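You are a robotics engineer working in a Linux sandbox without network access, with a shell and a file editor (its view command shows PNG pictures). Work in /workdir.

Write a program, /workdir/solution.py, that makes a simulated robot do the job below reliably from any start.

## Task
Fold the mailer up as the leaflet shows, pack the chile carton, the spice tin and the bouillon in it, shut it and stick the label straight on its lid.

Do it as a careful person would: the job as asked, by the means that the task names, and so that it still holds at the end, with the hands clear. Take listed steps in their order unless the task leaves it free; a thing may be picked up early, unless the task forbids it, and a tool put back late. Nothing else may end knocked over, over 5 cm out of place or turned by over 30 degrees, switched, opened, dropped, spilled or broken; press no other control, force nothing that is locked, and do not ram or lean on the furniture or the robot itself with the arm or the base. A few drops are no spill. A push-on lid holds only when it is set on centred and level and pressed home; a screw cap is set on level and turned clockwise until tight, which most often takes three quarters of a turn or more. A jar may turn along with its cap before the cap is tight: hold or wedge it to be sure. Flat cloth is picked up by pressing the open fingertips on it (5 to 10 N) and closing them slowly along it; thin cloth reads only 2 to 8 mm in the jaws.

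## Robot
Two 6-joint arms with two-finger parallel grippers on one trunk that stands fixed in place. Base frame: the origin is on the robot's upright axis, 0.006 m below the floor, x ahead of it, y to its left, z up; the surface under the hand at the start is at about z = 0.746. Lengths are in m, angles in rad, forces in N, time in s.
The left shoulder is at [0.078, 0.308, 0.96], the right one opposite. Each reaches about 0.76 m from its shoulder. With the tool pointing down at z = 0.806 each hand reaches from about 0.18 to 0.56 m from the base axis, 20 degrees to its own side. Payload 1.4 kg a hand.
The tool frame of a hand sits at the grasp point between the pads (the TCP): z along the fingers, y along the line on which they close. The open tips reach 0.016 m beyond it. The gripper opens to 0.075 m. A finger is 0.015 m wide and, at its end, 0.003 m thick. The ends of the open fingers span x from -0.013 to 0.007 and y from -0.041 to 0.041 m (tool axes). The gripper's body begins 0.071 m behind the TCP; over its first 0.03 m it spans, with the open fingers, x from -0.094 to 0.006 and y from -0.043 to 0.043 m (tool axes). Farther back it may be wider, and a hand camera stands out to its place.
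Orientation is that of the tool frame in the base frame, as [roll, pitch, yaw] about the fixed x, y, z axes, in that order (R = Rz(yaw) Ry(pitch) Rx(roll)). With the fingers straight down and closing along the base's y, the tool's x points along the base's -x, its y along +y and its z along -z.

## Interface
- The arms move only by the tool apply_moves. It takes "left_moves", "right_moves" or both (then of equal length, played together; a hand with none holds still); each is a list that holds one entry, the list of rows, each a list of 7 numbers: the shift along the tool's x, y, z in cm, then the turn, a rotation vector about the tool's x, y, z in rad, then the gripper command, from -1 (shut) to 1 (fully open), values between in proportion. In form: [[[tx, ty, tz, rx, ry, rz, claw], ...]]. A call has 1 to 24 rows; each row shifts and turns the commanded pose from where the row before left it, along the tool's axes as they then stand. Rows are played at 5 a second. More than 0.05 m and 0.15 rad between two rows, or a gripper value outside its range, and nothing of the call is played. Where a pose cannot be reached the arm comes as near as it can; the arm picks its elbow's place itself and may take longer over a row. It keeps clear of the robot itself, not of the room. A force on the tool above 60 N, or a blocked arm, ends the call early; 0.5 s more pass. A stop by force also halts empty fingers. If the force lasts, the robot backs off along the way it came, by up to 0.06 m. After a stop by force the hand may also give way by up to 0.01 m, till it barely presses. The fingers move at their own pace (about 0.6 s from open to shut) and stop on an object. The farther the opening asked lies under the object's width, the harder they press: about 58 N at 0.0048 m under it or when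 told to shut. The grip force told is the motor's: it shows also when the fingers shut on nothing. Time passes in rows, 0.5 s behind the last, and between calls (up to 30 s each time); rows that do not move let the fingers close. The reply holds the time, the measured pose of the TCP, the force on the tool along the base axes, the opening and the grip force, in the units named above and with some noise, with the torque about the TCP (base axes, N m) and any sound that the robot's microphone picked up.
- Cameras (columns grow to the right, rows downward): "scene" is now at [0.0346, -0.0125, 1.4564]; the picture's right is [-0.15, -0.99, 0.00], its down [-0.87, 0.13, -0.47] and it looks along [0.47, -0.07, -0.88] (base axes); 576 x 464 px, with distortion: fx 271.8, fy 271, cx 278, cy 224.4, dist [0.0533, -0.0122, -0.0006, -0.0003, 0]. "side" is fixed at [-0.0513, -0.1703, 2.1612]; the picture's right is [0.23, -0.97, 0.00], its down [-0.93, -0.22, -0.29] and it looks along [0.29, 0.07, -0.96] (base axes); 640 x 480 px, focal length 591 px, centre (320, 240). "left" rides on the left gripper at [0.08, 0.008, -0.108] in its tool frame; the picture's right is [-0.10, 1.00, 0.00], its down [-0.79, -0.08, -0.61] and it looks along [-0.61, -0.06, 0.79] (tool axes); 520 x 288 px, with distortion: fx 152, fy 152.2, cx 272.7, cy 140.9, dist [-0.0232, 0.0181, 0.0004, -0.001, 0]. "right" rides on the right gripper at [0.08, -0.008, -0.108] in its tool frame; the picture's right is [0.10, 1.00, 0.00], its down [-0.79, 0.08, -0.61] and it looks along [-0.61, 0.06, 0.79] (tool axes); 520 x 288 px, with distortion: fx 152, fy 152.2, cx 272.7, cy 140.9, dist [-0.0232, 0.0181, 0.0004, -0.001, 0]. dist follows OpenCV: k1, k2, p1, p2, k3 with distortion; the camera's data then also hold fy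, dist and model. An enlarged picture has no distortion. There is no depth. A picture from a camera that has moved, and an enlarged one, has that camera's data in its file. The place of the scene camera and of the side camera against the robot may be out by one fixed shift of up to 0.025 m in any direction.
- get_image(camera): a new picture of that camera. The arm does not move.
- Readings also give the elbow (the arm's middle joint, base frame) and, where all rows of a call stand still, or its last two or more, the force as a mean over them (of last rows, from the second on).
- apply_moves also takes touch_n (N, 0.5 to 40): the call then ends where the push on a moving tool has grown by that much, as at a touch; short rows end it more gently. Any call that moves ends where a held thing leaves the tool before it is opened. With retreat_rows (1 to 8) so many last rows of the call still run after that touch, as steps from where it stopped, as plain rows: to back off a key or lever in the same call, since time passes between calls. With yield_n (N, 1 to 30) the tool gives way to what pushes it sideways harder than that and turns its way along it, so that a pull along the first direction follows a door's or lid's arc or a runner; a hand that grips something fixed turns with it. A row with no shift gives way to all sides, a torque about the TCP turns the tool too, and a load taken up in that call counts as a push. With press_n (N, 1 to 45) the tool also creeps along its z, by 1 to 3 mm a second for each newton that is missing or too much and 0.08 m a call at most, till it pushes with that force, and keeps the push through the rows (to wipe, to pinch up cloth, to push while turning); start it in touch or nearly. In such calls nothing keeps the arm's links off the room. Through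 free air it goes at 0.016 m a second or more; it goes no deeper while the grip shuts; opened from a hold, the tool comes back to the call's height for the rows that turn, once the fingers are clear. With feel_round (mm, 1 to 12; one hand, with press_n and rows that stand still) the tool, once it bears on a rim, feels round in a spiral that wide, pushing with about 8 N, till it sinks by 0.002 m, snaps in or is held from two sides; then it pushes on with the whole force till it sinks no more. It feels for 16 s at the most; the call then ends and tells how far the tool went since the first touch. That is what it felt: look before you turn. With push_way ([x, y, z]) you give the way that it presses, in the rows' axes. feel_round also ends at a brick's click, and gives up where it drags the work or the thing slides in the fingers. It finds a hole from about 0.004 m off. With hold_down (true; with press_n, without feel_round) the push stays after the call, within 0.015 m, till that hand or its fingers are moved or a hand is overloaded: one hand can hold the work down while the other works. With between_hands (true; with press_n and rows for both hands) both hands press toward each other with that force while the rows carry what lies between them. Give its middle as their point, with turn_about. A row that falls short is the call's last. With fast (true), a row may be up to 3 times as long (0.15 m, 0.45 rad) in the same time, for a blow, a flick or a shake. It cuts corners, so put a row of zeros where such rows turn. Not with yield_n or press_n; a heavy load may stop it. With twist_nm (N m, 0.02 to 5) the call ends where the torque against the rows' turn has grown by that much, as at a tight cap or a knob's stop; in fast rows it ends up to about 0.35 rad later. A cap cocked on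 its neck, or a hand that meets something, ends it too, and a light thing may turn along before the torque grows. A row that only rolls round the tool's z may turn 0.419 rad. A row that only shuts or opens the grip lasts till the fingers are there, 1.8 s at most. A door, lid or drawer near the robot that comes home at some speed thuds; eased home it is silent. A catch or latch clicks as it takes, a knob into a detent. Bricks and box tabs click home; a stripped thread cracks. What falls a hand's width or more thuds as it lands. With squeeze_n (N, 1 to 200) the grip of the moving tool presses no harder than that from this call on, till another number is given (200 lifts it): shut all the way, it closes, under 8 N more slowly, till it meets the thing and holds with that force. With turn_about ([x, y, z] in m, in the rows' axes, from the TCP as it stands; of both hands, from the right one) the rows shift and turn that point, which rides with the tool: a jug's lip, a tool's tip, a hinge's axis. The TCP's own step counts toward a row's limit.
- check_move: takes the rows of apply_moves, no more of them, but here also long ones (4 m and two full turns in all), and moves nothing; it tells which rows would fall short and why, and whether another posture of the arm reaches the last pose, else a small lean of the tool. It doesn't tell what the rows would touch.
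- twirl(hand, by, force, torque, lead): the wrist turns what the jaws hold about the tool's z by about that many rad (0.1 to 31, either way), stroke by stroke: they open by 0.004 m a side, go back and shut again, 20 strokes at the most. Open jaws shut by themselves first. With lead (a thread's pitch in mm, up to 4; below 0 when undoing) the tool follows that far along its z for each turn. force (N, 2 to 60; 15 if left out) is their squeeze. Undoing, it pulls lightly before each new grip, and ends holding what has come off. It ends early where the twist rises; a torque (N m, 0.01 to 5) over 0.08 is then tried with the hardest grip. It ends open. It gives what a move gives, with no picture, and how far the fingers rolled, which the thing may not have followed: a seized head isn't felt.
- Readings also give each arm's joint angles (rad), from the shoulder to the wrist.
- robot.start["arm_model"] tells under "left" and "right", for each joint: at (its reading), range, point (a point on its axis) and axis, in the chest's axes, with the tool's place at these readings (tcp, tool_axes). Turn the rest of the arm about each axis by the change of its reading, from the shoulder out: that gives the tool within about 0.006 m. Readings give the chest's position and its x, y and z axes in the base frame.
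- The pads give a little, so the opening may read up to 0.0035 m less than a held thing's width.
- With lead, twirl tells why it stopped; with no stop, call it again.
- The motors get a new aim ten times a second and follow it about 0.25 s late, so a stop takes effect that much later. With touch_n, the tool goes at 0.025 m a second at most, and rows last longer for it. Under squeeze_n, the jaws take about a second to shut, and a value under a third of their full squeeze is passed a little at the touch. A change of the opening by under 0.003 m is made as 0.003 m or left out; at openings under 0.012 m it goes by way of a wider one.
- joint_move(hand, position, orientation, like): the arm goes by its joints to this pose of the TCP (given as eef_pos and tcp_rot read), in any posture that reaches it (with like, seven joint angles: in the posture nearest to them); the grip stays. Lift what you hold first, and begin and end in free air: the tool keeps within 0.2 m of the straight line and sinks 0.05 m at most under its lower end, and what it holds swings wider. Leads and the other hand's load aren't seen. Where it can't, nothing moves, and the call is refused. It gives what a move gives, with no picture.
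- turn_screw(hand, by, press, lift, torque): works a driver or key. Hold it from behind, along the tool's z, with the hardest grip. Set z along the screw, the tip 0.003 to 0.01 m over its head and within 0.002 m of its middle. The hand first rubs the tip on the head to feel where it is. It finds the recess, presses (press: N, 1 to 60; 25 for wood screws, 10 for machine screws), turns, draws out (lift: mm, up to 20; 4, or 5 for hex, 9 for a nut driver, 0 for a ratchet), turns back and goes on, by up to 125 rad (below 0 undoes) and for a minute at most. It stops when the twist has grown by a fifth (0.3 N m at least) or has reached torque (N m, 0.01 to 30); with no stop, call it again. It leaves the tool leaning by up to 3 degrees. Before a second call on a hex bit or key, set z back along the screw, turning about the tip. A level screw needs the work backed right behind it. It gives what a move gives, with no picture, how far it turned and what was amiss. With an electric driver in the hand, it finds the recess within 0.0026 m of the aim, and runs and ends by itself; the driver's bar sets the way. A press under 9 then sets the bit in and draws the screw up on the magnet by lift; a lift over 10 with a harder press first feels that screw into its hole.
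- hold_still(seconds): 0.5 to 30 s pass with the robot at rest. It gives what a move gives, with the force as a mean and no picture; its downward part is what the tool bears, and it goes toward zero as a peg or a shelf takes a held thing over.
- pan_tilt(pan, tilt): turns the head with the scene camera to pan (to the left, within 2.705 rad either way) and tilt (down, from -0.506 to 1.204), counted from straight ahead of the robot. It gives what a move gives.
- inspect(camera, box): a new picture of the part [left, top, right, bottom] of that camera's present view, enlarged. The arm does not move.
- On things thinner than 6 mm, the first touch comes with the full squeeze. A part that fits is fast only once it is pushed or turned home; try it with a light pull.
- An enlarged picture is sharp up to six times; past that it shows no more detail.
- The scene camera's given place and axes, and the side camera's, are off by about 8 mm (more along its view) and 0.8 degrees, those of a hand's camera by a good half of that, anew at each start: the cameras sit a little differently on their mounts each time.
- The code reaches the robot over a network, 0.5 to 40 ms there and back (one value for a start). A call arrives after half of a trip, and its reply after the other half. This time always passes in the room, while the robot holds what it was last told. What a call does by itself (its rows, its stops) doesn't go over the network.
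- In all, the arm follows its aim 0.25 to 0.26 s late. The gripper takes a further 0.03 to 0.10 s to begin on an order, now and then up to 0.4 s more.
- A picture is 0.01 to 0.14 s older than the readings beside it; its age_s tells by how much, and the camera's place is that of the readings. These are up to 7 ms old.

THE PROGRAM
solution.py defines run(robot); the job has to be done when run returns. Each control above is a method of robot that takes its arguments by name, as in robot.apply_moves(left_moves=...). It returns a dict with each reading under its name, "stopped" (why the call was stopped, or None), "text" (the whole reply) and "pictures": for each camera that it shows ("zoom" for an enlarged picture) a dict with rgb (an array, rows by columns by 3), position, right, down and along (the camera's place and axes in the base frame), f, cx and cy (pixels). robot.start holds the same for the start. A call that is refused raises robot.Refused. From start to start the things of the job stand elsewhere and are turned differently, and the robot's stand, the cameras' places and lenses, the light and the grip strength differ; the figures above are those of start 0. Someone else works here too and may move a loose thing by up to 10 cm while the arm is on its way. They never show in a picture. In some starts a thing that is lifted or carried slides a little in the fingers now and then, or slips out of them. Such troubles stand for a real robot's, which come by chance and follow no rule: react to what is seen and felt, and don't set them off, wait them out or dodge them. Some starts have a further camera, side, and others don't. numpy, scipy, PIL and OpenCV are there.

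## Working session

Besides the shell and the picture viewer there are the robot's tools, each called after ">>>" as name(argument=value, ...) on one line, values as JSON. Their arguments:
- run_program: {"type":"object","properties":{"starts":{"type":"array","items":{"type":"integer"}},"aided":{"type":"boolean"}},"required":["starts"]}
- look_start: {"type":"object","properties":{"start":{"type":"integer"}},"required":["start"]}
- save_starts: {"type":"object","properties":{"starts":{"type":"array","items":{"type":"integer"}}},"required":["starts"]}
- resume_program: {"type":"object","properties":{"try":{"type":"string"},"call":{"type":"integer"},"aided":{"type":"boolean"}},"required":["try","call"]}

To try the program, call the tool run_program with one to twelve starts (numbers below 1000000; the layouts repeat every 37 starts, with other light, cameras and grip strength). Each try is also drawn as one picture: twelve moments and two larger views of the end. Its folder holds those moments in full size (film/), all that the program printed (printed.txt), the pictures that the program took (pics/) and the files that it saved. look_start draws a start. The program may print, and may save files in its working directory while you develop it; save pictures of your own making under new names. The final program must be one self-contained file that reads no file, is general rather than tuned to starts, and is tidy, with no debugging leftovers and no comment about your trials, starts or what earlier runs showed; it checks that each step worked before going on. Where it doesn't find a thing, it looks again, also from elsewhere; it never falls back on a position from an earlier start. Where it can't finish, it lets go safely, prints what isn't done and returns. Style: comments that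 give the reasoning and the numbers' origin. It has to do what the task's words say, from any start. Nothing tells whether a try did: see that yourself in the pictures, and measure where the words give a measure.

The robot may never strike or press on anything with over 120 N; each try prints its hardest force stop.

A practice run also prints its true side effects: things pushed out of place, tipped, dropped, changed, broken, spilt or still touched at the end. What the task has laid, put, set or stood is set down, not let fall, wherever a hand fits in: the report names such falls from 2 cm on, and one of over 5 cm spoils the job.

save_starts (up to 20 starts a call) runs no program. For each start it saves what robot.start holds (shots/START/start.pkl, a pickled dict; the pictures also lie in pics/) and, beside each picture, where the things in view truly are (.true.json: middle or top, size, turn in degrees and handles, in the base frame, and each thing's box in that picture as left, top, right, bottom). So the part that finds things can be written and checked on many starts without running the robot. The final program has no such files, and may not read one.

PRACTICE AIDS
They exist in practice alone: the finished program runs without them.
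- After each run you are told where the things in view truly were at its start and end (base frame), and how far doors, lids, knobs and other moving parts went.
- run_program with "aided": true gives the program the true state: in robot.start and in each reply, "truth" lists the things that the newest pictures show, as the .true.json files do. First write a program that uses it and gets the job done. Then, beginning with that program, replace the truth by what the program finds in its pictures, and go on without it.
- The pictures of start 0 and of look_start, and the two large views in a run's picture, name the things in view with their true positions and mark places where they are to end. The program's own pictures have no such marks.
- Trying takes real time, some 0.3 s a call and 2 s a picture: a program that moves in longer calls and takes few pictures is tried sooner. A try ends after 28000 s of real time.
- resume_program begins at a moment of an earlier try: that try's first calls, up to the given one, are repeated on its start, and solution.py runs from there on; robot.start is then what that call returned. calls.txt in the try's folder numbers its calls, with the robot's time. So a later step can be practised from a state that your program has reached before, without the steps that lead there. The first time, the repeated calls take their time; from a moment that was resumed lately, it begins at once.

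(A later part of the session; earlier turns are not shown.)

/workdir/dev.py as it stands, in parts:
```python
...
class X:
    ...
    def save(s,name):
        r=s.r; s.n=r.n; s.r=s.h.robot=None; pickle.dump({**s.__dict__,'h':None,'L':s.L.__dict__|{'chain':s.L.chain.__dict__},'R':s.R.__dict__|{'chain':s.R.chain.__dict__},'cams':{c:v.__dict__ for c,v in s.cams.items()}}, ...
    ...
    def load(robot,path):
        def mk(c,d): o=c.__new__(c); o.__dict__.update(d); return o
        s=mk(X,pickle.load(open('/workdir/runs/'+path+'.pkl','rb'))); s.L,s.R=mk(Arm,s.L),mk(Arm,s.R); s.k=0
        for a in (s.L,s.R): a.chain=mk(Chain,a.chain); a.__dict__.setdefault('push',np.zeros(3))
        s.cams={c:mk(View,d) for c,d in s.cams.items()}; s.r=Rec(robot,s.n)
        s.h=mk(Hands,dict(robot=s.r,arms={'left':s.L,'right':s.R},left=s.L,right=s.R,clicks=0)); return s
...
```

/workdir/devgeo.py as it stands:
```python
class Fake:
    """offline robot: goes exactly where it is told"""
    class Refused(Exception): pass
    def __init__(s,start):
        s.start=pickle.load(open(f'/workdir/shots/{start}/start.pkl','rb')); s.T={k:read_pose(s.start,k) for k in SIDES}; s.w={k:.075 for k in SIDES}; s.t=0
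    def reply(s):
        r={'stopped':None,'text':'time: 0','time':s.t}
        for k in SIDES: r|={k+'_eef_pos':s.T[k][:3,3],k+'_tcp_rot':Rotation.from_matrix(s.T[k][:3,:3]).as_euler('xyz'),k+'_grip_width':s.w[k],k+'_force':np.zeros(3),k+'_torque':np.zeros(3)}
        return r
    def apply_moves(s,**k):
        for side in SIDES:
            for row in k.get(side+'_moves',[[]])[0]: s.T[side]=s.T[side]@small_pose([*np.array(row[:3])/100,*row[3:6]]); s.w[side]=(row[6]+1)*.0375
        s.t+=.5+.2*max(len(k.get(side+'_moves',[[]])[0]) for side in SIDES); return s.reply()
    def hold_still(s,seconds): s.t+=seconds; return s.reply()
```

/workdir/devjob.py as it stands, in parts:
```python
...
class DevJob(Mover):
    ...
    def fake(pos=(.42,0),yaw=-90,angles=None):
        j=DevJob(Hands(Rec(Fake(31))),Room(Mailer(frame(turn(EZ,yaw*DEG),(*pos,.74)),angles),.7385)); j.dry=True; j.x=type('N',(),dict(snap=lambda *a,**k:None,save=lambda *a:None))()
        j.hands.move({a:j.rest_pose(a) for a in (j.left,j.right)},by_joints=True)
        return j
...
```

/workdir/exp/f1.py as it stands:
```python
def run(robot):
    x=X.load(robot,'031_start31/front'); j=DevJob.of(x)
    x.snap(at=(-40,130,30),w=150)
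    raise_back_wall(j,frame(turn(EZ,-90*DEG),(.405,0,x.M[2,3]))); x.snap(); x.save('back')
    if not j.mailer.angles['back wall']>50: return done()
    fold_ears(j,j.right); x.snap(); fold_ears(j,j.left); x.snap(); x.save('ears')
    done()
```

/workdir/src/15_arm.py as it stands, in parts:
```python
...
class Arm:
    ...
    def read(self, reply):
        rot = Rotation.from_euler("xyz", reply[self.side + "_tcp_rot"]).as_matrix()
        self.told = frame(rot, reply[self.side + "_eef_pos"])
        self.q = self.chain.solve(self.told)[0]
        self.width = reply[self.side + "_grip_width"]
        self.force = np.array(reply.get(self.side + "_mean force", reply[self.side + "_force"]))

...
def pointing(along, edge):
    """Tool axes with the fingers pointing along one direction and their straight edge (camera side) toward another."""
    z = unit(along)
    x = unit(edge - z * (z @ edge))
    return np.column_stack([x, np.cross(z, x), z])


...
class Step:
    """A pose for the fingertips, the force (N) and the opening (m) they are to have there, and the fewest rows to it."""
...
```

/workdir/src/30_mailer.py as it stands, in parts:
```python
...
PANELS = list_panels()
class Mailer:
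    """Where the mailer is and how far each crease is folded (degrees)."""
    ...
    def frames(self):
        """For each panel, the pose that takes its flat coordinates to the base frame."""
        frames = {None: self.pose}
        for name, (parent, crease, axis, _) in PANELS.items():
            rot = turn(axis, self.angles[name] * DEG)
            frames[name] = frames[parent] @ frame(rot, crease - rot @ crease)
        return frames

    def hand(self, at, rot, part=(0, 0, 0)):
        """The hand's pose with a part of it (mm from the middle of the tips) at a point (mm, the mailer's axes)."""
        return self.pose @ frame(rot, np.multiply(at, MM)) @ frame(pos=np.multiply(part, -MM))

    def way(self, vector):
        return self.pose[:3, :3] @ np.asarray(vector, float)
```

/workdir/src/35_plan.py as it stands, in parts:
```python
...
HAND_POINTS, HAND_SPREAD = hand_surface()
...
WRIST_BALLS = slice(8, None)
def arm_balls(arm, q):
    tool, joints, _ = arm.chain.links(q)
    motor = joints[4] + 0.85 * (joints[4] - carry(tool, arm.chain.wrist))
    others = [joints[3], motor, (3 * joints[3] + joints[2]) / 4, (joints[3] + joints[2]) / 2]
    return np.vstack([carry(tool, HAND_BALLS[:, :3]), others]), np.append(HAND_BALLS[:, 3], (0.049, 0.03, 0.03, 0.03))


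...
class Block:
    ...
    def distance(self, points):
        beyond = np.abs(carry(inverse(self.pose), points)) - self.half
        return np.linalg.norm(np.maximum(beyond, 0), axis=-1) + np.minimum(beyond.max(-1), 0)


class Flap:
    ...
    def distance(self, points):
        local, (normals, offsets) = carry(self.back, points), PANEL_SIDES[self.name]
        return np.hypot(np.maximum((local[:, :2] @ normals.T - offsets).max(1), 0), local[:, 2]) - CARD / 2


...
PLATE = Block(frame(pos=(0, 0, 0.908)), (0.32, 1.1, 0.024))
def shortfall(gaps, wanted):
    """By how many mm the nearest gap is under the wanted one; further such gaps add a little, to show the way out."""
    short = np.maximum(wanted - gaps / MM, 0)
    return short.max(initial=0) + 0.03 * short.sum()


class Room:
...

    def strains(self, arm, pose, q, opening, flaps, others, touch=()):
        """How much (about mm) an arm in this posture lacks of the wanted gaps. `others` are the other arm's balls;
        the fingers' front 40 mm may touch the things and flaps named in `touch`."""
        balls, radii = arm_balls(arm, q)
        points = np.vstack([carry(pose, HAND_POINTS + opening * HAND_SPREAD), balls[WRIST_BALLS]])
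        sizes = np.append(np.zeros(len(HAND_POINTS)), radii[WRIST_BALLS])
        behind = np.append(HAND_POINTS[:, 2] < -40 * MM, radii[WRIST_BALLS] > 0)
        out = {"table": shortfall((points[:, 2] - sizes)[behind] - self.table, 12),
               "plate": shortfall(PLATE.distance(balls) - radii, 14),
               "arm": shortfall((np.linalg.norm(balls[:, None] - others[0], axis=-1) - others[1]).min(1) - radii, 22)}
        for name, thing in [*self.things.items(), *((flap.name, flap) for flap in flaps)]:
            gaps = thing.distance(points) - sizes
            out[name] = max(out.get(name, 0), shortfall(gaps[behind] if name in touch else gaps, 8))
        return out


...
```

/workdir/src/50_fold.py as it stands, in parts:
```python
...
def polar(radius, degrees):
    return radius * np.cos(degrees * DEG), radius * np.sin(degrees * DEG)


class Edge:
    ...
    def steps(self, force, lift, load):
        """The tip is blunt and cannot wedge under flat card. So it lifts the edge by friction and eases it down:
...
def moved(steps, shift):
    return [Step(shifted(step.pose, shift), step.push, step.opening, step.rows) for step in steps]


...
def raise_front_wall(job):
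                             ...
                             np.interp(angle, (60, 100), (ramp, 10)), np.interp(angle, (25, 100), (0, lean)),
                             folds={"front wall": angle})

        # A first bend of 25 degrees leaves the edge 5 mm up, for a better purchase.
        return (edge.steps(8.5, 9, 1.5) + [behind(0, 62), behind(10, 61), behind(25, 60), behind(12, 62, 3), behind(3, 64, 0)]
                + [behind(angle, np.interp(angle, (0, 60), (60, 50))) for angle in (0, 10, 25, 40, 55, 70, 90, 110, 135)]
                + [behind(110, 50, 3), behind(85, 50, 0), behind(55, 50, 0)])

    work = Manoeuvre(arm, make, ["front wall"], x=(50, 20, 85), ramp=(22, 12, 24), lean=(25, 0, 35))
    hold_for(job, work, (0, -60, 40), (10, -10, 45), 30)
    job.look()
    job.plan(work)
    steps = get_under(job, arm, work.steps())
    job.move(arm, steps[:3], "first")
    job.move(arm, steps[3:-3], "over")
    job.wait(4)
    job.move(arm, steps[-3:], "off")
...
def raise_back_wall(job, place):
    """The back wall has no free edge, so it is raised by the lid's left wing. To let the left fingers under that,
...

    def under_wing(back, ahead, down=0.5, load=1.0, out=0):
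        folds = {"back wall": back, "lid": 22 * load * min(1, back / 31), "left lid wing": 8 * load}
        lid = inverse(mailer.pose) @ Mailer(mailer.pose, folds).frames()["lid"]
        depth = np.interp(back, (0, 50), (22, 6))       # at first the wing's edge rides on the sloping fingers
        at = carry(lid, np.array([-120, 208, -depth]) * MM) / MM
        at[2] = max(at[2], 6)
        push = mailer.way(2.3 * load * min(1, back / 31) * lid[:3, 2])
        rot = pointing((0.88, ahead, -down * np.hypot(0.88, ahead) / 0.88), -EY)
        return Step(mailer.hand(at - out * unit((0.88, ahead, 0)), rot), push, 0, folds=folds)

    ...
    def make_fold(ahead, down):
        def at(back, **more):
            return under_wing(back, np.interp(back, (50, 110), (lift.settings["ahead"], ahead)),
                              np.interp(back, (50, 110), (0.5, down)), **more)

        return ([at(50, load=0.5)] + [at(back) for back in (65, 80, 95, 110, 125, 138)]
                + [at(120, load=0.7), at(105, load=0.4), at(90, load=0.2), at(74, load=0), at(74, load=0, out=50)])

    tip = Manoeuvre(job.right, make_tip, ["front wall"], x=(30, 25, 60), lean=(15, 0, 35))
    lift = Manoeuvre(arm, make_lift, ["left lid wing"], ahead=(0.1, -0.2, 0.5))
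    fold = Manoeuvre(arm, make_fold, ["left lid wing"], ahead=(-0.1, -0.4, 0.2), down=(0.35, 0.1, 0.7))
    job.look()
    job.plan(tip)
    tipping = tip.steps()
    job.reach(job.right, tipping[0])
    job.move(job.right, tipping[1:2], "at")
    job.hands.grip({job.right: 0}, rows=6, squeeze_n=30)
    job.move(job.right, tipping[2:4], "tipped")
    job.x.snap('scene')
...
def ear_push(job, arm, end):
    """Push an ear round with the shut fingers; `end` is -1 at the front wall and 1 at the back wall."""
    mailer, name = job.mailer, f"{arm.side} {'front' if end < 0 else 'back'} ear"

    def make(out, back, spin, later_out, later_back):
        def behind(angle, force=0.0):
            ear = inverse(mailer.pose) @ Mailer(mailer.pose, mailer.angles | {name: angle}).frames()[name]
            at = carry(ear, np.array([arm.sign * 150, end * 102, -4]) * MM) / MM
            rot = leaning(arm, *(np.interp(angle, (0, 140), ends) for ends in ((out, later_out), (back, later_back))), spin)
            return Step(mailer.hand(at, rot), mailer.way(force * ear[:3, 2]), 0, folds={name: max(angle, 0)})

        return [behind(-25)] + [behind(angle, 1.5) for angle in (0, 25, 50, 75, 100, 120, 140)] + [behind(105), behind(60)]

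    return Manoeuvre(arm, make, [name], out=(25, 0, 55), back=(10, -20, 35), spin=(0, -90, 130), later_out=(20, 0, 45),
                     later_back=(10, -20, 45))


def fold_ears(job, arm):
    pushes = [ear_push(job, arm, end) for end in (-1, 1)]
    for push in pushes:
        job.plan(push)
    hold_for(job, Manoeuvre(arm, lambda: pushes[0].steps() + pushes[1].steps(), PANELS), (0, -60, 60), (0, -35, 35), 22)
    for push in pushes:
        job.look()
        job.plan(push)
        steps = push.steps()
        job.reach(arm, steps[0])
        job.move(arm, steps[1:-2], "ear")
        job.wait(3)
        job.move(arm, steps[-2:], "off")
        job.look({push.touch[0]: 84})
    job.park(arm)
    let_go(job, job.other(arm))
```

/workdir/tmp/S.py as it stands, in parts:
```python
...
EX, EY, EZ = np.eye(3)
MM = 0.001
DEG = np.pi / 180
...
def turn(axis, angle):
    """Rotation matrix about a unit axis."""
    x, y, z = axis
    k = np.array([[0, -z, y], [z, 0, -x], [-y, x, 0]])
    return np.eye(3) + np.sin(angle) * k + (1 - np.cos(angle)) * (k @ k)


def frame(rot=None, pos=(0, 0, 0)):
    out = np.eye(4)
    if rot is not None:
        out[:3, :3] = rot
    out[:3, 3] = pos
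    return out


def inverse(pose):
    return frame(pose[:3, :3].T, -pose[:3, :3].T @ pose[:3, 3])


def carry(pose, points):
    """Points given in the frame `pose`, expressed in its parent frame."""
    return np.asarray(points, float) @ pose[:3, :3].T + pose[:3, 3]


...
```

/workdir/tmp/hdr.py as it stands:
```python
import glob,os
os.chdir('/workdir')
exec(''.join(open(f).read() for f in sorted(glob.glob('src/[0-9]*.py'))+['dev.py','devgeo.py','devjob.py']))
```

>>> resume_program(try="031_start31", call=93, aided=true)

```text
start 31: the program ran to its end; ended at 242 s after 29 calls; force stops 0; side effects: none; picture: runs/035_start31/film.png
truly, at the start (base frame, m): mailer middle [0.431, -0.006, 0.738], turned -78.0 degrees; chile carton middle [0.421, 0.431, 0.745], turned -58.0 degrees; mailer inside top [0.435, -0.005, 0.739], turned -78.0 degrees; spice tin middle [0.374, 0.313, 0.745], turned -20.0 degrees; bouillon middle [0.228, -0.37, 0.744], turned -90.0 degrees; label middle [0.389, -0.405, 0.811], turned -94.0 degrees; mailer right front ear middle [0.362, -0.152, 0.738], turned to -0.0 degrees (shut 90.0, open 0.0); mailer right outer wall middle [0.458, -0.138, 0.738], turned to 0.0 degrees (shut 90.0, open 0.0); mailer right wall top middle [0.465, -0.172, 0.738], turned to 0.0 degrees (shut 90.0, open 0.0); mailer right inner wall middle [0.472, -0.206, 0.738], turned to 0.0 degrees (shut 90.0, open 0.0); mailer front wall middle [0.335, -0.025, 0.738], turned to 0.0 degrees (shut 90.0, open 0.0); mailer left front ear middle [0.31, 0.102, 0.738], turned to -0.0 degrees (shut 90.0, open 0.0); mailer left wall top middle [0.397, 0.161, 0.738], turned to 0.0 degrees (shut 90.0, open 0.0); mailer left inner wall middle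 [0.39, 0.194, 0.738], turned to 0.0 degrees (shut 90.0, open 0.0); mailer left outer wall middle [0.404, 0.126, 0.738], turned to 0.0 degrees (shut 90.0, open 0.0); mailer right back ear middle [0.552, -0.114, 0.738], turned to 0.0 degrees (shut 90.0, open 0.0)
truly, at the end (base frame, m): mailer middle [0.407, -0.023, 0.755], turned -96.0 degrees; chile carton middle [0.421, 0.431, 0.745], turned -58.0 degrees; mailer inside top [0.412, -0.024, 0.756], turned -96.0 degrees; spice tin middle [0.374, 0.313, 0.745], turned -20.0 degrees; bouillon middle [0.228, -0.37, 0.744], turned -90.0 degrees; label middle [0.389, -0.405, 0.811], turned -94.0 degrees; label feeder middle [0.422, -0.408, 0.774], turned -94.0 degrees; mailer right inner wall middle [0.385, -0.226, 0.757], turned to 1.2 degrees (shut 90.0, open 0.0); mailer right front ear middle [0.332, -0.145, 0.803], turned to -0.8 degrees (shut 90.0, open 0.0); mailer right wall top middle [0.389, -0.192, 0.756], turned to 1.2 degrees (shut 90.0, open 0.0); mailer left front ear middle [0.36, 0.113, 0.803], turned to -0.9 degrees (shut 90.0, open 0.0); mailer left inner wall middle [0.43, 0.18, 0.756], turned to -0.0 degrees (shut 90.0, open 0.0); mailer left wall top middle [0.426, 0.146, 0.756], turned to -0.0 degrees (shut 90.0, open 0.0); mailer right outer wall middle [0.393, -0.157, 0.755], turned to -0.0 degrees (shut 90.0, open 0.0); mailer left outer wall middle [0.422, 0.111, 0.756], turned to 0.2 degrees (shut 90.0, open 0.0); mailer right back ear middle [0.487, -0.162, 0.739], turned to 0.5 degrees (shut 90.0, open 0.0)
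truly, parts that move: mailer right front ear turns from 90 (shut) to 0 (open) degrees: -0 at the start, -0.9 to -0 on the way, -0.8 at the end; mailer right outer wall turns from 90 (shut) to 0 (open) degrees: 0 at the start, 0 to 1.9 on the way, -0 at the end; mailer right wall top turns from 90 (shut) to 0 (open) degrees: 0 at the start, 0 to 2.1 on the way, 1.2 at the end; mailer right inner wall turns from 90 (shut) to 0 (open) degrees: 0 at the start, 0 to 1.7 on the way, 1.2 at the end; mailer front wall turns from 90 (shut) to 0 (open) degrees: 0 at the start, 0 to 80.3 on the way, 80.2 at the end; mailer left front ear turns from 90 (shut) to 0 (open) degrees: -0 at the start, -0.9 to -0 on the way, -0.9 at the end; mailer left wall top turns from 90 (shut) to 0 (open) degrees: 0 at the start, 0 to 0 on the way, -0 at the end; mailer left inner wall turns from 90 (shut) to 0 (open) degrees: 0 at the start, 0 to 0 on the way, -0 at the end
```

```bash
cd /workdir && cat > tmp/mont.py <<'E'
import sys,os,numpy as np,cv2
from PIL import Image
out,cols=sys.argv[1],int(sys.argv[2]); w=int(os.environ.get('TW',400)); h=w*3//4
ims=[np.array(Image.open(f).convert('RGB')) for f in sys.argv[3:]]
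W=np.zeros((h*((len(ims)+cols-1)//cols),w*min(cols,len(ims)),3),np.uint8)
for k,i in enumerate(ims):
    s=min(w/i.shape[1],h/i.shape[0]); i=cv2.resize(i,None,fx=s,fy=s,interpolation=cv2.INTER_AREA)[:h,:w]
    i=(255*(i/255.)**.75).astype(np.uint8); W[h*(k//cols):h*(k//cols)+i.shape[0],w*(k%cols):w*(k%cols)+i.shape[1]]=i
Image.fromarray(W).save(out)
E
W=170 ./last 4 | sed 's/[LR]fe-0.9//g' | head -70
```

```text
runs/035_start31
96 at r[ 30 -73 39] e[-1.2 -1.6 -2.9] F[0 0 1] M[431, -6, 738]/-78/0 F80  
98 tipped r[ 24 -108 71] e[ 0.1 2.7 -1. ] F[-1 3 -1] M[407, -16, 775]/-91/11 F77  Rfe-0.8 Ro1.9 Rt2.1 Ri1.7
101 in l[-63 204 6] e[ 4.1 -2.7 3.6] F[-1 -5 2] M[407, -16, 775]/-91/11 F77  Rfe-0.8 Ro1.9 Rt2.0
104 down r[ 12 -113 84] e[1.7 3.1 1.3] F[ 1 0 -2] M[404, -23, 744]/-96/3 F80 B1.7  Lw3.0 Rfe-0.8 Ro1.4
107 hold r[0 0 3] e[ 6.4 -2.5 -10.1] F[ 4 -2 23] M[405, -23, 738]/-96/0 F80 B4.7 lid1.5  Lw7.2 Rfe-0.8 Ro0.8
108 up l[-120 103 135] e[ -1.4 -4.8 -12.4] F[-1 4 -2] M[405, -23, 738]/-96/0 F80 B56 lid6.0  Lw60 Rfe-0.8 Ro0.8
109 down l[-120 191 68] e[-2.1 -0.5 -0.2] F[ 0 -6 1] M[405, -23, 738]/-96/0 F80 B14 lid-1.7  Lw27 Rfe-0.8 Ro0.8
114 hold r[138 0 3] e[ 3.2 -4.5 -8.1] F[ 3 -2 30] M[405, -23, 738]/-96/0 F80 lid-1.5 Lw27 Rfe-0.8 Rt1.2 Ri1.2
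115 over l[-120 -52 75] e[ -2. -7.5 -11.3] F[0 1 0] M[405, -23, 738]/-96/0 F80  Rfe-0.8 Rt1.2 Ri1.2
118 off l[-169 104 134] e[-2.2 1. 1.3] F[ 1 -4 1] M[405, -23, 738]/-96/0 F80 B16 Lw27 Rfe-0.8 Rt1.2 Ri1.2
CHECKPOINT back 122
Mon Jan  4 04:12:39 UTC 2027
```

```bash
cd /workdir && python3 - <<'E'
s=open('src/50_fold.py').read()
a=s.index('    def under_wing'); b=s.index('    tip = Manoeuvre')
s=s[:a]+'''    def under_lid(back, ahead, down=0.4, load=1.0, out=0):
        """The wing's crease is weak, so the fingers level out and slide on under the lid as soon as it is high enough."""
        folds = {"back wall": back, "lid": 15 * load * min(1, back / 31), "left lid wing": 25 * load * (back < 60)}
        lid = inverse(mailer.pose) @ Mailer(mailer.pose, folds).frames()["lid"]
        x, depth = np.interp(back, (0, 12, 25, 50), (-118, -108, -80, -70)), np.interp(back, (12, 50), (10, 5))
        at = carry(lid, np.array([x, 205, -depth]) * MM) / MM
        at[2] = max(at[2], 7)
        push = mailer.way(2.5 * load * min(1, back / 31) * lid[:3, 2])
        rot = pointing((*polar(1, ahead), -np.interp(back, (0, 12, 25, 40, 80, 125), (0.57, 0.3, 0.05, 0, 0.1, down))), -EY)
        return Step(mailer.hand(at - (*polar(out, ahead), 0), rot), push, 0, folds=folds)

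    def make_lift(ahead):
        near = under_lid(0, ahead, load=0, out=45)
        return (moved([near], 0.03 * EZ) + [near] + [under_lid(back, ahead) for back in (0, 12, 25, 40, 55, 70)]
                + [under_lid(55, ahead, load=0.5), under_lid(38, ahead, load=0)])

    def make_fold(ahead, down):
        def at(back, **more):
            return under_lid(back, np.interp(back, (50, 110), (lift.settings["ahead"], ahead)), down, **more)

        return ([at(55, load=0.5)] + [at(back) for back in (70, 85, 100, 115, 128, 140)]
                + [at(120, load=0.7), at(105, load=0.4), at(90, load=0.2), at(72, load=0), at(72, load=0, out=100)])

'''+s[b:]
s=s.replace('''["left lid wing"], ahead=(0.1, -0.2, 0.5))''','''["left lid wing", "lid"], ahead=(10, 0, 35))''').replace('''["left lid wing"], ahead=(-0.1, -0.4, 0.2), down=(0.35, 0.1, 0.7))''','''["left lid wing", "lid"], ahead=(-10, -25, 15), down=(0.5, 0.2, 0.9))''')
open('src/50_fold.py','w').write(s)
E
cat > tmp/t.py <<'E'
exec(open('/workdir/tmp/hdr.py').read())
for P in ((.38,0,-90),(.35,0,-90),(.35,0.05,-80),(.35,0.0,-75)):
    j=DevJob.fake((.431,-.006),-78,{'front wall':80}); print(P)
    raise_back_wall(j,frame(turn(EZ,P[2]*DEG),(P[0],P[1],.74)))
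E
python3 tmp/t.py | head -40
```

```text
(0.38, 0, -90)
  plan r raise_back_wall x=30 lean=15 | (0s)
  plan l raise_back_wall ahead=13 | table:1 Lw:13 (2s)
  plan l raise_back_wall ahead=13 | table:1 Lw:13 (3s)
  plan r hold_for x=0 y=0 out=30 back=15 spin=0 | (0s)
  plan l raise_back_wall ahead=15 down=0.52 | Lw:13 reach:3 (4s)
  plan r hold_for x=138 y=0 out=41 back=24 spin=0 | (2s)
  plan l raise_back_wall ahead=15 down=0.52 | Lw:13 reach:3 (4s)
(0.35, 0, -90)
  plan r raise_back_wall x=30 lean=15 | (0s)
  plan l raise_back_wall ahead=7 | table:1 Lw:13 (3s)
  plan l raise_back_wall ahead=7 | table:1 Lw:13 (3s)
  plan r hold_for x=0 y=0 out=30 back=15 spin=0 | (0s)
  plan l raise_back_wall ahead=-2 down=0.5 | Lw:13 reach:8 (5s)
  plan r hold_for x=138 y=0 out=41 back=24 spin=0 | (2s)
  plan l raise_back_wall ahead=-2 down=0.5 | Lw:13 reach:8 (4s)
(0.35, 0.05, -80)
  plan r raise_back_wall x=30 lean=15 | (0s)
  plan l raise_back_wall ahead=6 | table:1 Lw:13 (3s)
  plan l raise_back_wall ahead=6 | table:1 Lw:13 (3s)
  plan r hold_for x=0 y=0 out=30 back=15 spin=0 | (0s)
  plan l raise_back_wall ahead=-1 down=0.38 | Lw:13 reach:6 (6s)
  plan r hold_for x=138 y=0 out=41 back=24 spin=0 | (2s)
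  plan l raise_back_wall ahead=-1 down=0.38 | Lw:13 reach:6 (5s)
(0.35, 0.0, -75)
  plan r raise_back_wall x=30 lean=15 | (0s)
  plan l raise_back_wall ahead=0 | table:1 reach:3 Lw:13 (3s)
  plan l raise_back_wall ahead=0 | table:1 reach:3 Lw:13 (3s)
  plan r hold_for x=0 y=0 out=30 back=15 spin=0 | (0s)
  plan l raise_back_wall ahead=-21 down=0.5 | Lw:11 reach:7 (5s)
  plan r hold_for x=138 y=0 out=41 back=24 spin=0 | (2s)
  plan l raise_back_wall ahead=-21 down=0.5 | Lw:11 reach:7 (5s)
```

```bash
cd /workdir && python3 - <<'E'
s=open('src/35_plan.py').read()
s=s.replace('''others, touch=()):''','''others, touch={}):''')
s=s.replace("""the fingers' front 40 mm may touch the things and flaps named in `touch`.""","""`touch` tells for things and flaps how many mm of the fingers may touch them.""")
s=s.replace("""        behind = np.append(HAND_POINTS[:, 2] < -40 * MM, radii[WRIST_BALLS] > 0)
        out = {"table": shortfall((points[:, 2] - sizes)[behind] - self.table, 12),""","""        behind = np.append(-HAND_POINTS[:, 2] / MM, np.full(len(radii[WRIST_BALLS]), 200))
        out = {"table": shortfall((points[:, 2] - sizes)[behind > 40] - self.table, 12),""")
s=s.replace("gaps[behind] if name in touch else gaps, 8)","gaps[behind > touch.get(name, 0)], 8)")
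open('src/35_plan.py','w').write(s)
s=open('src/45_job.py').read()
s=s.replace("touch=()","touch={}")
open('src/45_job.py','w').write(s)
s=open('src/50_fold.py').read()
s=s.replace('["front wall"], x=','{"front wall": 40}, x=').replace('["left lid wing", "lid"]','{"left lid wing": 120, "lid": 40}').replace('make, [name],','make, {name: 40},').replace("steps(), PANELS)","steps(), dict.fromkeys(PANELS, 40))").replace("{push.touch[0]: 84}","dict.fromkeys(push.touch, 84)")
open('src/50_fold.py','w').write(s)
E
sed -i 's/(.405,0,x.M/(.38,0.01,x.M/; s/-90\*DEG/-88*DEG/' exp/f1.py; ./mk exp/f1.py
```

```text
(no output)
```

>>> resume_program(try="031_start31", call=93, aided=true)

```text
start 31: the program ran to its end; ended at 343 s after 61 calls; force stops 0; side effects: none; picture: runs/036_start31/film.png
truly, at the start (base frame, m): mailer middle [0.431, -0.006, 0.738], turned -78.0 degrees; chile carton middle [0.421, 0.431, 0.745], turned -58.0 degrees; mailer inside top [0.435, -0.005, 0.739], turned -78.0 degrees; spice tin middle [0.374, 0.313, 0.745], turned -20.0 degrees; bouillon middle [0.228, -0.37, 0.744], turned -90.0 degrees; label middle [0.389, -0.405, 0.811], turned -94.0 degrees; mailer right front ear middle [0.362, -0.152, 0.738], turned to -0.0 degrees (shut 90.0, open 0.0); mailer right outer wall middle [0.458, -0.138, 0.738], turned to 0.0 degrees (shut 90.0, open 0.0); mailer right wall top middle [0.465, -0.172, 0.738], turned to 0.0 degrees (shut 90.0, open 0.0); mailer right inner wall middle [0.472, -0.206, 0.738], turned to 0.0 degrees (shut 90.0, open 0.0); mailer front wall middle [0.335, -0.025, 0.738], turned to 0.0 degrees (shut 90.0, open 0.0); mailer left front ear middle [0.31, 0.102, 0.738], turned to -0.0 degrees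 (shut 90.0, open 0.0); mailer left wall top middle [0.397, 0.161, 0.738], turned to 0.0 degrees (shut 90.0, open 0.0); mailer left inner wall middle [0.39, 0.194, 0.738], turned to 0.0 degrees (shut 90.0, open 0.0); mailer left outer wall middle [0.404, 0.126, 0.738], turned to 0.0 degrees (shut 90.0, open 0.0); mailer right back ear middle [0.552, -0.114, 0.738], turned to 0.0 degrees (shut 90.0, open 0.0)
truly, at the end (base frame, m): mailer middle [0.38, -0.012, 0.738], turned -92.0 degrees; chile carton middle [0.421, 0.431, 0.745], turned -58.0 degrees; mailer inside top [0.384, -0.012, 0.739], turned -92.0 degrees; spice tin middle [0.374, 0.313, 0.745], turned -20.0 degrees; bouillon middle [0.228, -0.37, 0.744], turned -90.0 degrees; label middle [0.389, -0.405, 0.811], turned -94.0 degrees; label feeder middle [0.422, -0.408, 0.774], turned -94.0 degrees; mailer right inner wall middle [0.371, -0.216, 0.739], turned to 1.2 degrees (shut 90.0, open 0.0); mailer left inner wall middle [0.388, 0.192, 0.738], turned to -0.0 degrees (shut 90.0, open 0.0); mailer left front ear middle [0.313, 0.121, 0.768], turned to -0.7 degrees (shut 90.0, open 0.0); mailer left wall top middle [0.387, 0.158, 0.738], turned to -0.0 degrees (shut 90.0, open 0.0); mailer right wall top middle [0.372, -0.181, 0.738], turned to 1.1 degrees (shut 90.0, open 0.0); mailer right front ear middle [0.316, -0.136, 0.77], turned to 26.2 degrees (shut 90.0, open 0.0); mailer left outer wall middle [0.385, 0.123, 0.738], turned to 0.0 degrees (shut 90.0, open 0.0); mailer right outer wall middle [0.374, -0.147, 0.738], turned to -0.0 degrees (shut 90.0, open 0.0); mailer left lid wing middle [0.501, 0.098, 0.857], turned to 11.2 degrees (shut 90.0, open 0.0)
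truly, parts that move: mailer right front ear turns from 90 (shut) to 0 (open) degrees: -0 at the start, -0.9 to 51.9 on the way, 26.2 at the end; mailer right outer wall turns from 90 (shut) to 0 (open) degrees: 0 at the start, 0 to 1.9 on the way, -0 at the end; mailer right wall top turns from 90 (shut) to 0 (open) degrees: 0 at the start, 0 to 2.4 on the way, 1.1 at the end; mailer right inner wall turns from 90 (shut) to 0 (open) degrees: 0 at the start, 0 to 2 on the way, 1.2 at the end; mailer front wall turns from 90 (shut) to 0 (open) degrees: 0 at the start, 0 to 92.9 on the way, 80.5 at the end; mailer left front ear turns from 90 (shut) to 0 (open) degrees: -0 at the start, -0.9 to -0 on the way, -0.7 at the end; mailer left wall top turns from 90 (shut) to 0 (open) degrees: 0 at the start, 0 to 0 on the way, -0 at the end; mailer left inner wall turns from 90 (shut) to 0 (open) degrees: 0 at the start, 0 to 0 on the way, -0 at the end
```

```bash
cd /workdir && W=170 ./last 4 | sed 's/[A-Za-z]*-\?[01]\.[0-9] //g' | head -70
```

```text
runs/036_start31
96 at r[ 30 -73 39] e[-2.1 -2.9] F[0 0 1] M[431, -6, 738]/-78/0 F80 Rfe-0.9
98 tipped r[ 11 -129 71] e[ 2. -0.6] F[-1 3 -1] M[382, -5, 774]/-89/11 F77 Rt2.3 Ri2.0
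101 in l[-86 176 7] e[ 3.8 -3.5 4. ] F[ 0 2 -1] M[382, -6, 775]/-89/11 F77 Rt2.4
104 down r[ -1 -134 84] e[2.2 4. 1.3] F[ 0 1 -1] M[386, -10, 747]/-94/4 F80 Lw2.9 Ro1.6
107 hold r[0 0 3] e[ 7.3 -1. -14. ] F[ 2 0 20] M[387, -11, 738]/-94/0 F80 B6.7 lid2.4 Lw9.3 Rbe0.8
108 up l[-70 100 134] e[-4.2 -4.8] F[ 0 4 -3] M[387, -12, 738]/-95/0 F80 B78 lid8.9 Lw19 Rbe0.8
109 down l[-75 180 80] e[1. ] F[ 0 -3 2] M[387, -12, 738]/-95/0 F80 B47 lid3.0 Lw15 Rbe0.8
114 hold r[138 0 3] e[ 2.9 -3.9 -8.2] F[ 4 -2 30] M[380, -12, 741]/-92/2 B42 Lw14 Ri1.2
115 over l[-70 -48 77] e[-2.1 -1.3] F[0 2 4] M[380, -12, 738]/-92/0 F80 lid15 Lw11 Rbe-7.3 Rw1.0
118 off l[-166 86 130] e[-2.7] F[ 1 2 -2] M[380, -12, 738]/-92/0 Lw11 Rw1.0
CHECKPOINT back 122
125 hold l[-12 0 3] e[ -6.8 -12.7 -11.1] F[-1 -1 24] M[380, -12, 738]/-92/0 F80 B78 lid3.7 Lw11 Rfe-0.8
 travel r 7 
127 ear r[ 64 -38 41] e[74.9 -9.6 -1.1] F[19 -3 15] M[380, -12, 738]/-92/0 F93 B78 Rfe44 Ri1.2
129 off r[128 -32 42] e[ 6.6 -8.3 -4.5] F[ 0 1 -1] M[380, -12, 738]/-92/0 F92 B78 Rfe52 Ri1.2
131 ear r[64 39 42] e[-2.2 2.8 -1.1] F[ 1 -2 2] M[380, -12, 738]/-92/0 F80 B69 lid3.4 Rfe26 Rbe139 Rw0.9
133 off r[128 33 43] e[-1.7] F[ 0 -2 0] M[380, -12, 738]/-92/0 F80 B69 Rfe26 Rbe79 Rw0.9
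140 hold r[0 0 3] e[ 9.4 -6.9 -8.5] F[ 5 -2 27] M[380, -12, 738]/-92/0 F80 B69 lid3.3 Rfe26 Rbe79 Rt1.1
 !! 141 apply_moves left hand out of reach, approached as far as the arm can: row 14 (row 14: the arm would meet the robot's body; short by 0.005 m and 0.017 rad)
 travel l 10 out of reach
 !! 143 apply_moves left hand out of reach, approached as far as the arm can: row 1 (row 1: the arm would meet the robot's body; short by 0.007 m and 0.035 rad)
144 ear l[-171 -73 38] e[ 0. ] F[-2 0 1] M[380, -12, 738]/-92/0 F80 B69 lid3.2 Rfe26 Rbe79
146 off l[-128 -32 42] e[ 0. -0.7] F[ 1 2 -2] M[380, -12, 738]/-92/0 F80 B69 Rfe26 Rbe79
148 ear l[-64 46 46] e[2.7 4.4 2.7] F[-2 -2 1] M[380, -12, 738]/-92/0 F80 B63 lid3.2 Lbe144 Lw11 Rfe26 Rbe79
150 off l[-128 40 48] e[ -2.7] F[-1 -3 1] M[380, -12, 738]/-92/0 F80 B63 Lbe82 Lw11 Rbe79
CHECKPOINT ears 154
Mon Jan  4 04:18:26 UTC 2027
```

View /workdir/tmp/a.png

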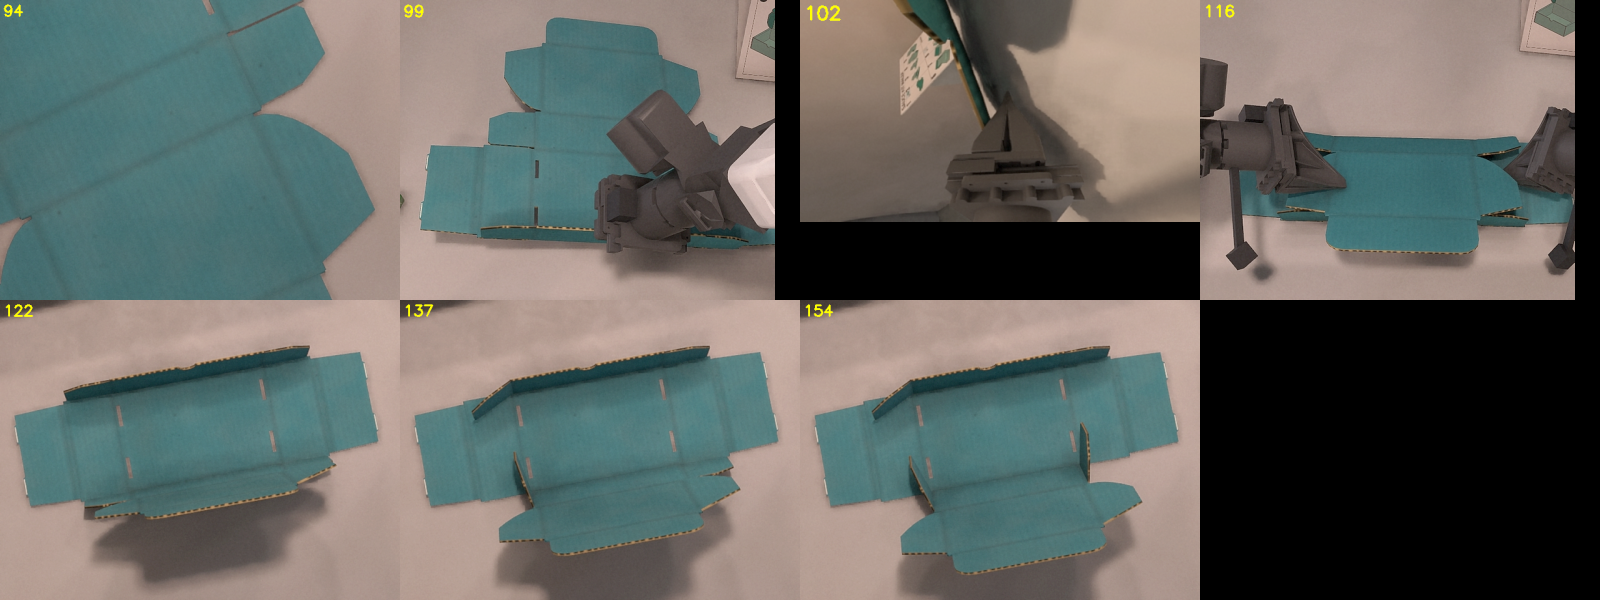

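```bash
cd /workdir
cat > tmp/t.py <<'E'
exec(open('/workdir/tmp/hdr.py').read())
L=pickle.load(open('runs/036_start31/log.pkl','rb')); j=DevJob.fake()
for e in L:
    if e['n'] in (141,143,140):
        a=j.left if e['side']=='left' else j.right
        for k in ('q','cmd'):
            b,r=arm_balls(a,e[k]); print(e['n'],e['side'],k,e[k],np.round((PLATE.distance(b)-r)*1000))
        if e['n']==141: print(np.round(b*1000).T); B=b,r
        if e['n']==140: A=arm_balls(a,e['cmd'])
print(np.round(1000*((np.linalg.norm(B[0][:,None]-A[0],axis=-1)-A[1]).min(1)-B[1])))
E
python3 tmp/t.py
```

```text
140 right q [ 0.5262  0.6955  2.0428 -0.0145  1.2934  0.807 ] [249. 222. 254. 253. 189. 190.  92. 141. 196. 186. 150. 248. 156. 162.]
140 right cmd [0.5359 0.8187 2.1091 0.1231 1.4381 0.775 ] [249. 212. 235. 231. 176. 174.  86. 126. 172. 157. 129. 221. 132. 139.]Traceback (most recent call last):
  File "/workdir/tmp/t.py", line 10, in <module>
    print(np.round(1000*((np.linalg.norm(B[0][:,None]-A[0],axis=-1)-A[1]).min(1)-B[1])))
                                         ^
NameError: name 'B' is not defined. Did you mean: 'b'?
```

```bash
cd /workdir && sed -i 's/(141,143,140)/(142,140)/; s/==141/==142/' tmp/t.py && python3 tmp/t.py | tail -8
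```

```text
140 right q [ 0.5262  0.6955  2.0428 -0.0145  1.2934  0.807 ] [249. 222. 254. 253. 189. 190.  92. 141. 196. 186. 150. 248. 156. 162.]
140 right cmd [0.5359 0.8187 2.1091 0.1231 1.4381 0.775 ] [249. 212. 235. 231. 176. 174.  86. 126. 172. 157. 129. 221. 132. 139.]
142 left q [ 0.2503  0.126   2.649  -0.1453  1.2391  0.3717] [164. 132. 163. 160. 101.  96.   9.  50. 105.  95.  82. 169. 127. 170.]
142 left cmd [ 0.2516  0.1281  2.6492 -0.1339  1.2387  0.3656] [163. 130. 162. 158.  99.  94.   8.  48. 104.  94.  82. 168. 127. 169.]
[[ 303.  312.  348.  345.  285.  283.  179.  227.  298.  283.  251.  347.  216.  181.]
 [ 166.  186.  224.  189.  216.  187.  210.  214.  227.  246.  251.  226.  260.  269.]
 [ 796.  838.  876.  892.  859.  873.  870.  883.  919.  957. 1014.  984. 1066. 1118.]]
[221. 228. 267. 237. 266. 243. 267. 275. 281. 304. 310. 289. 361. 395.]
```

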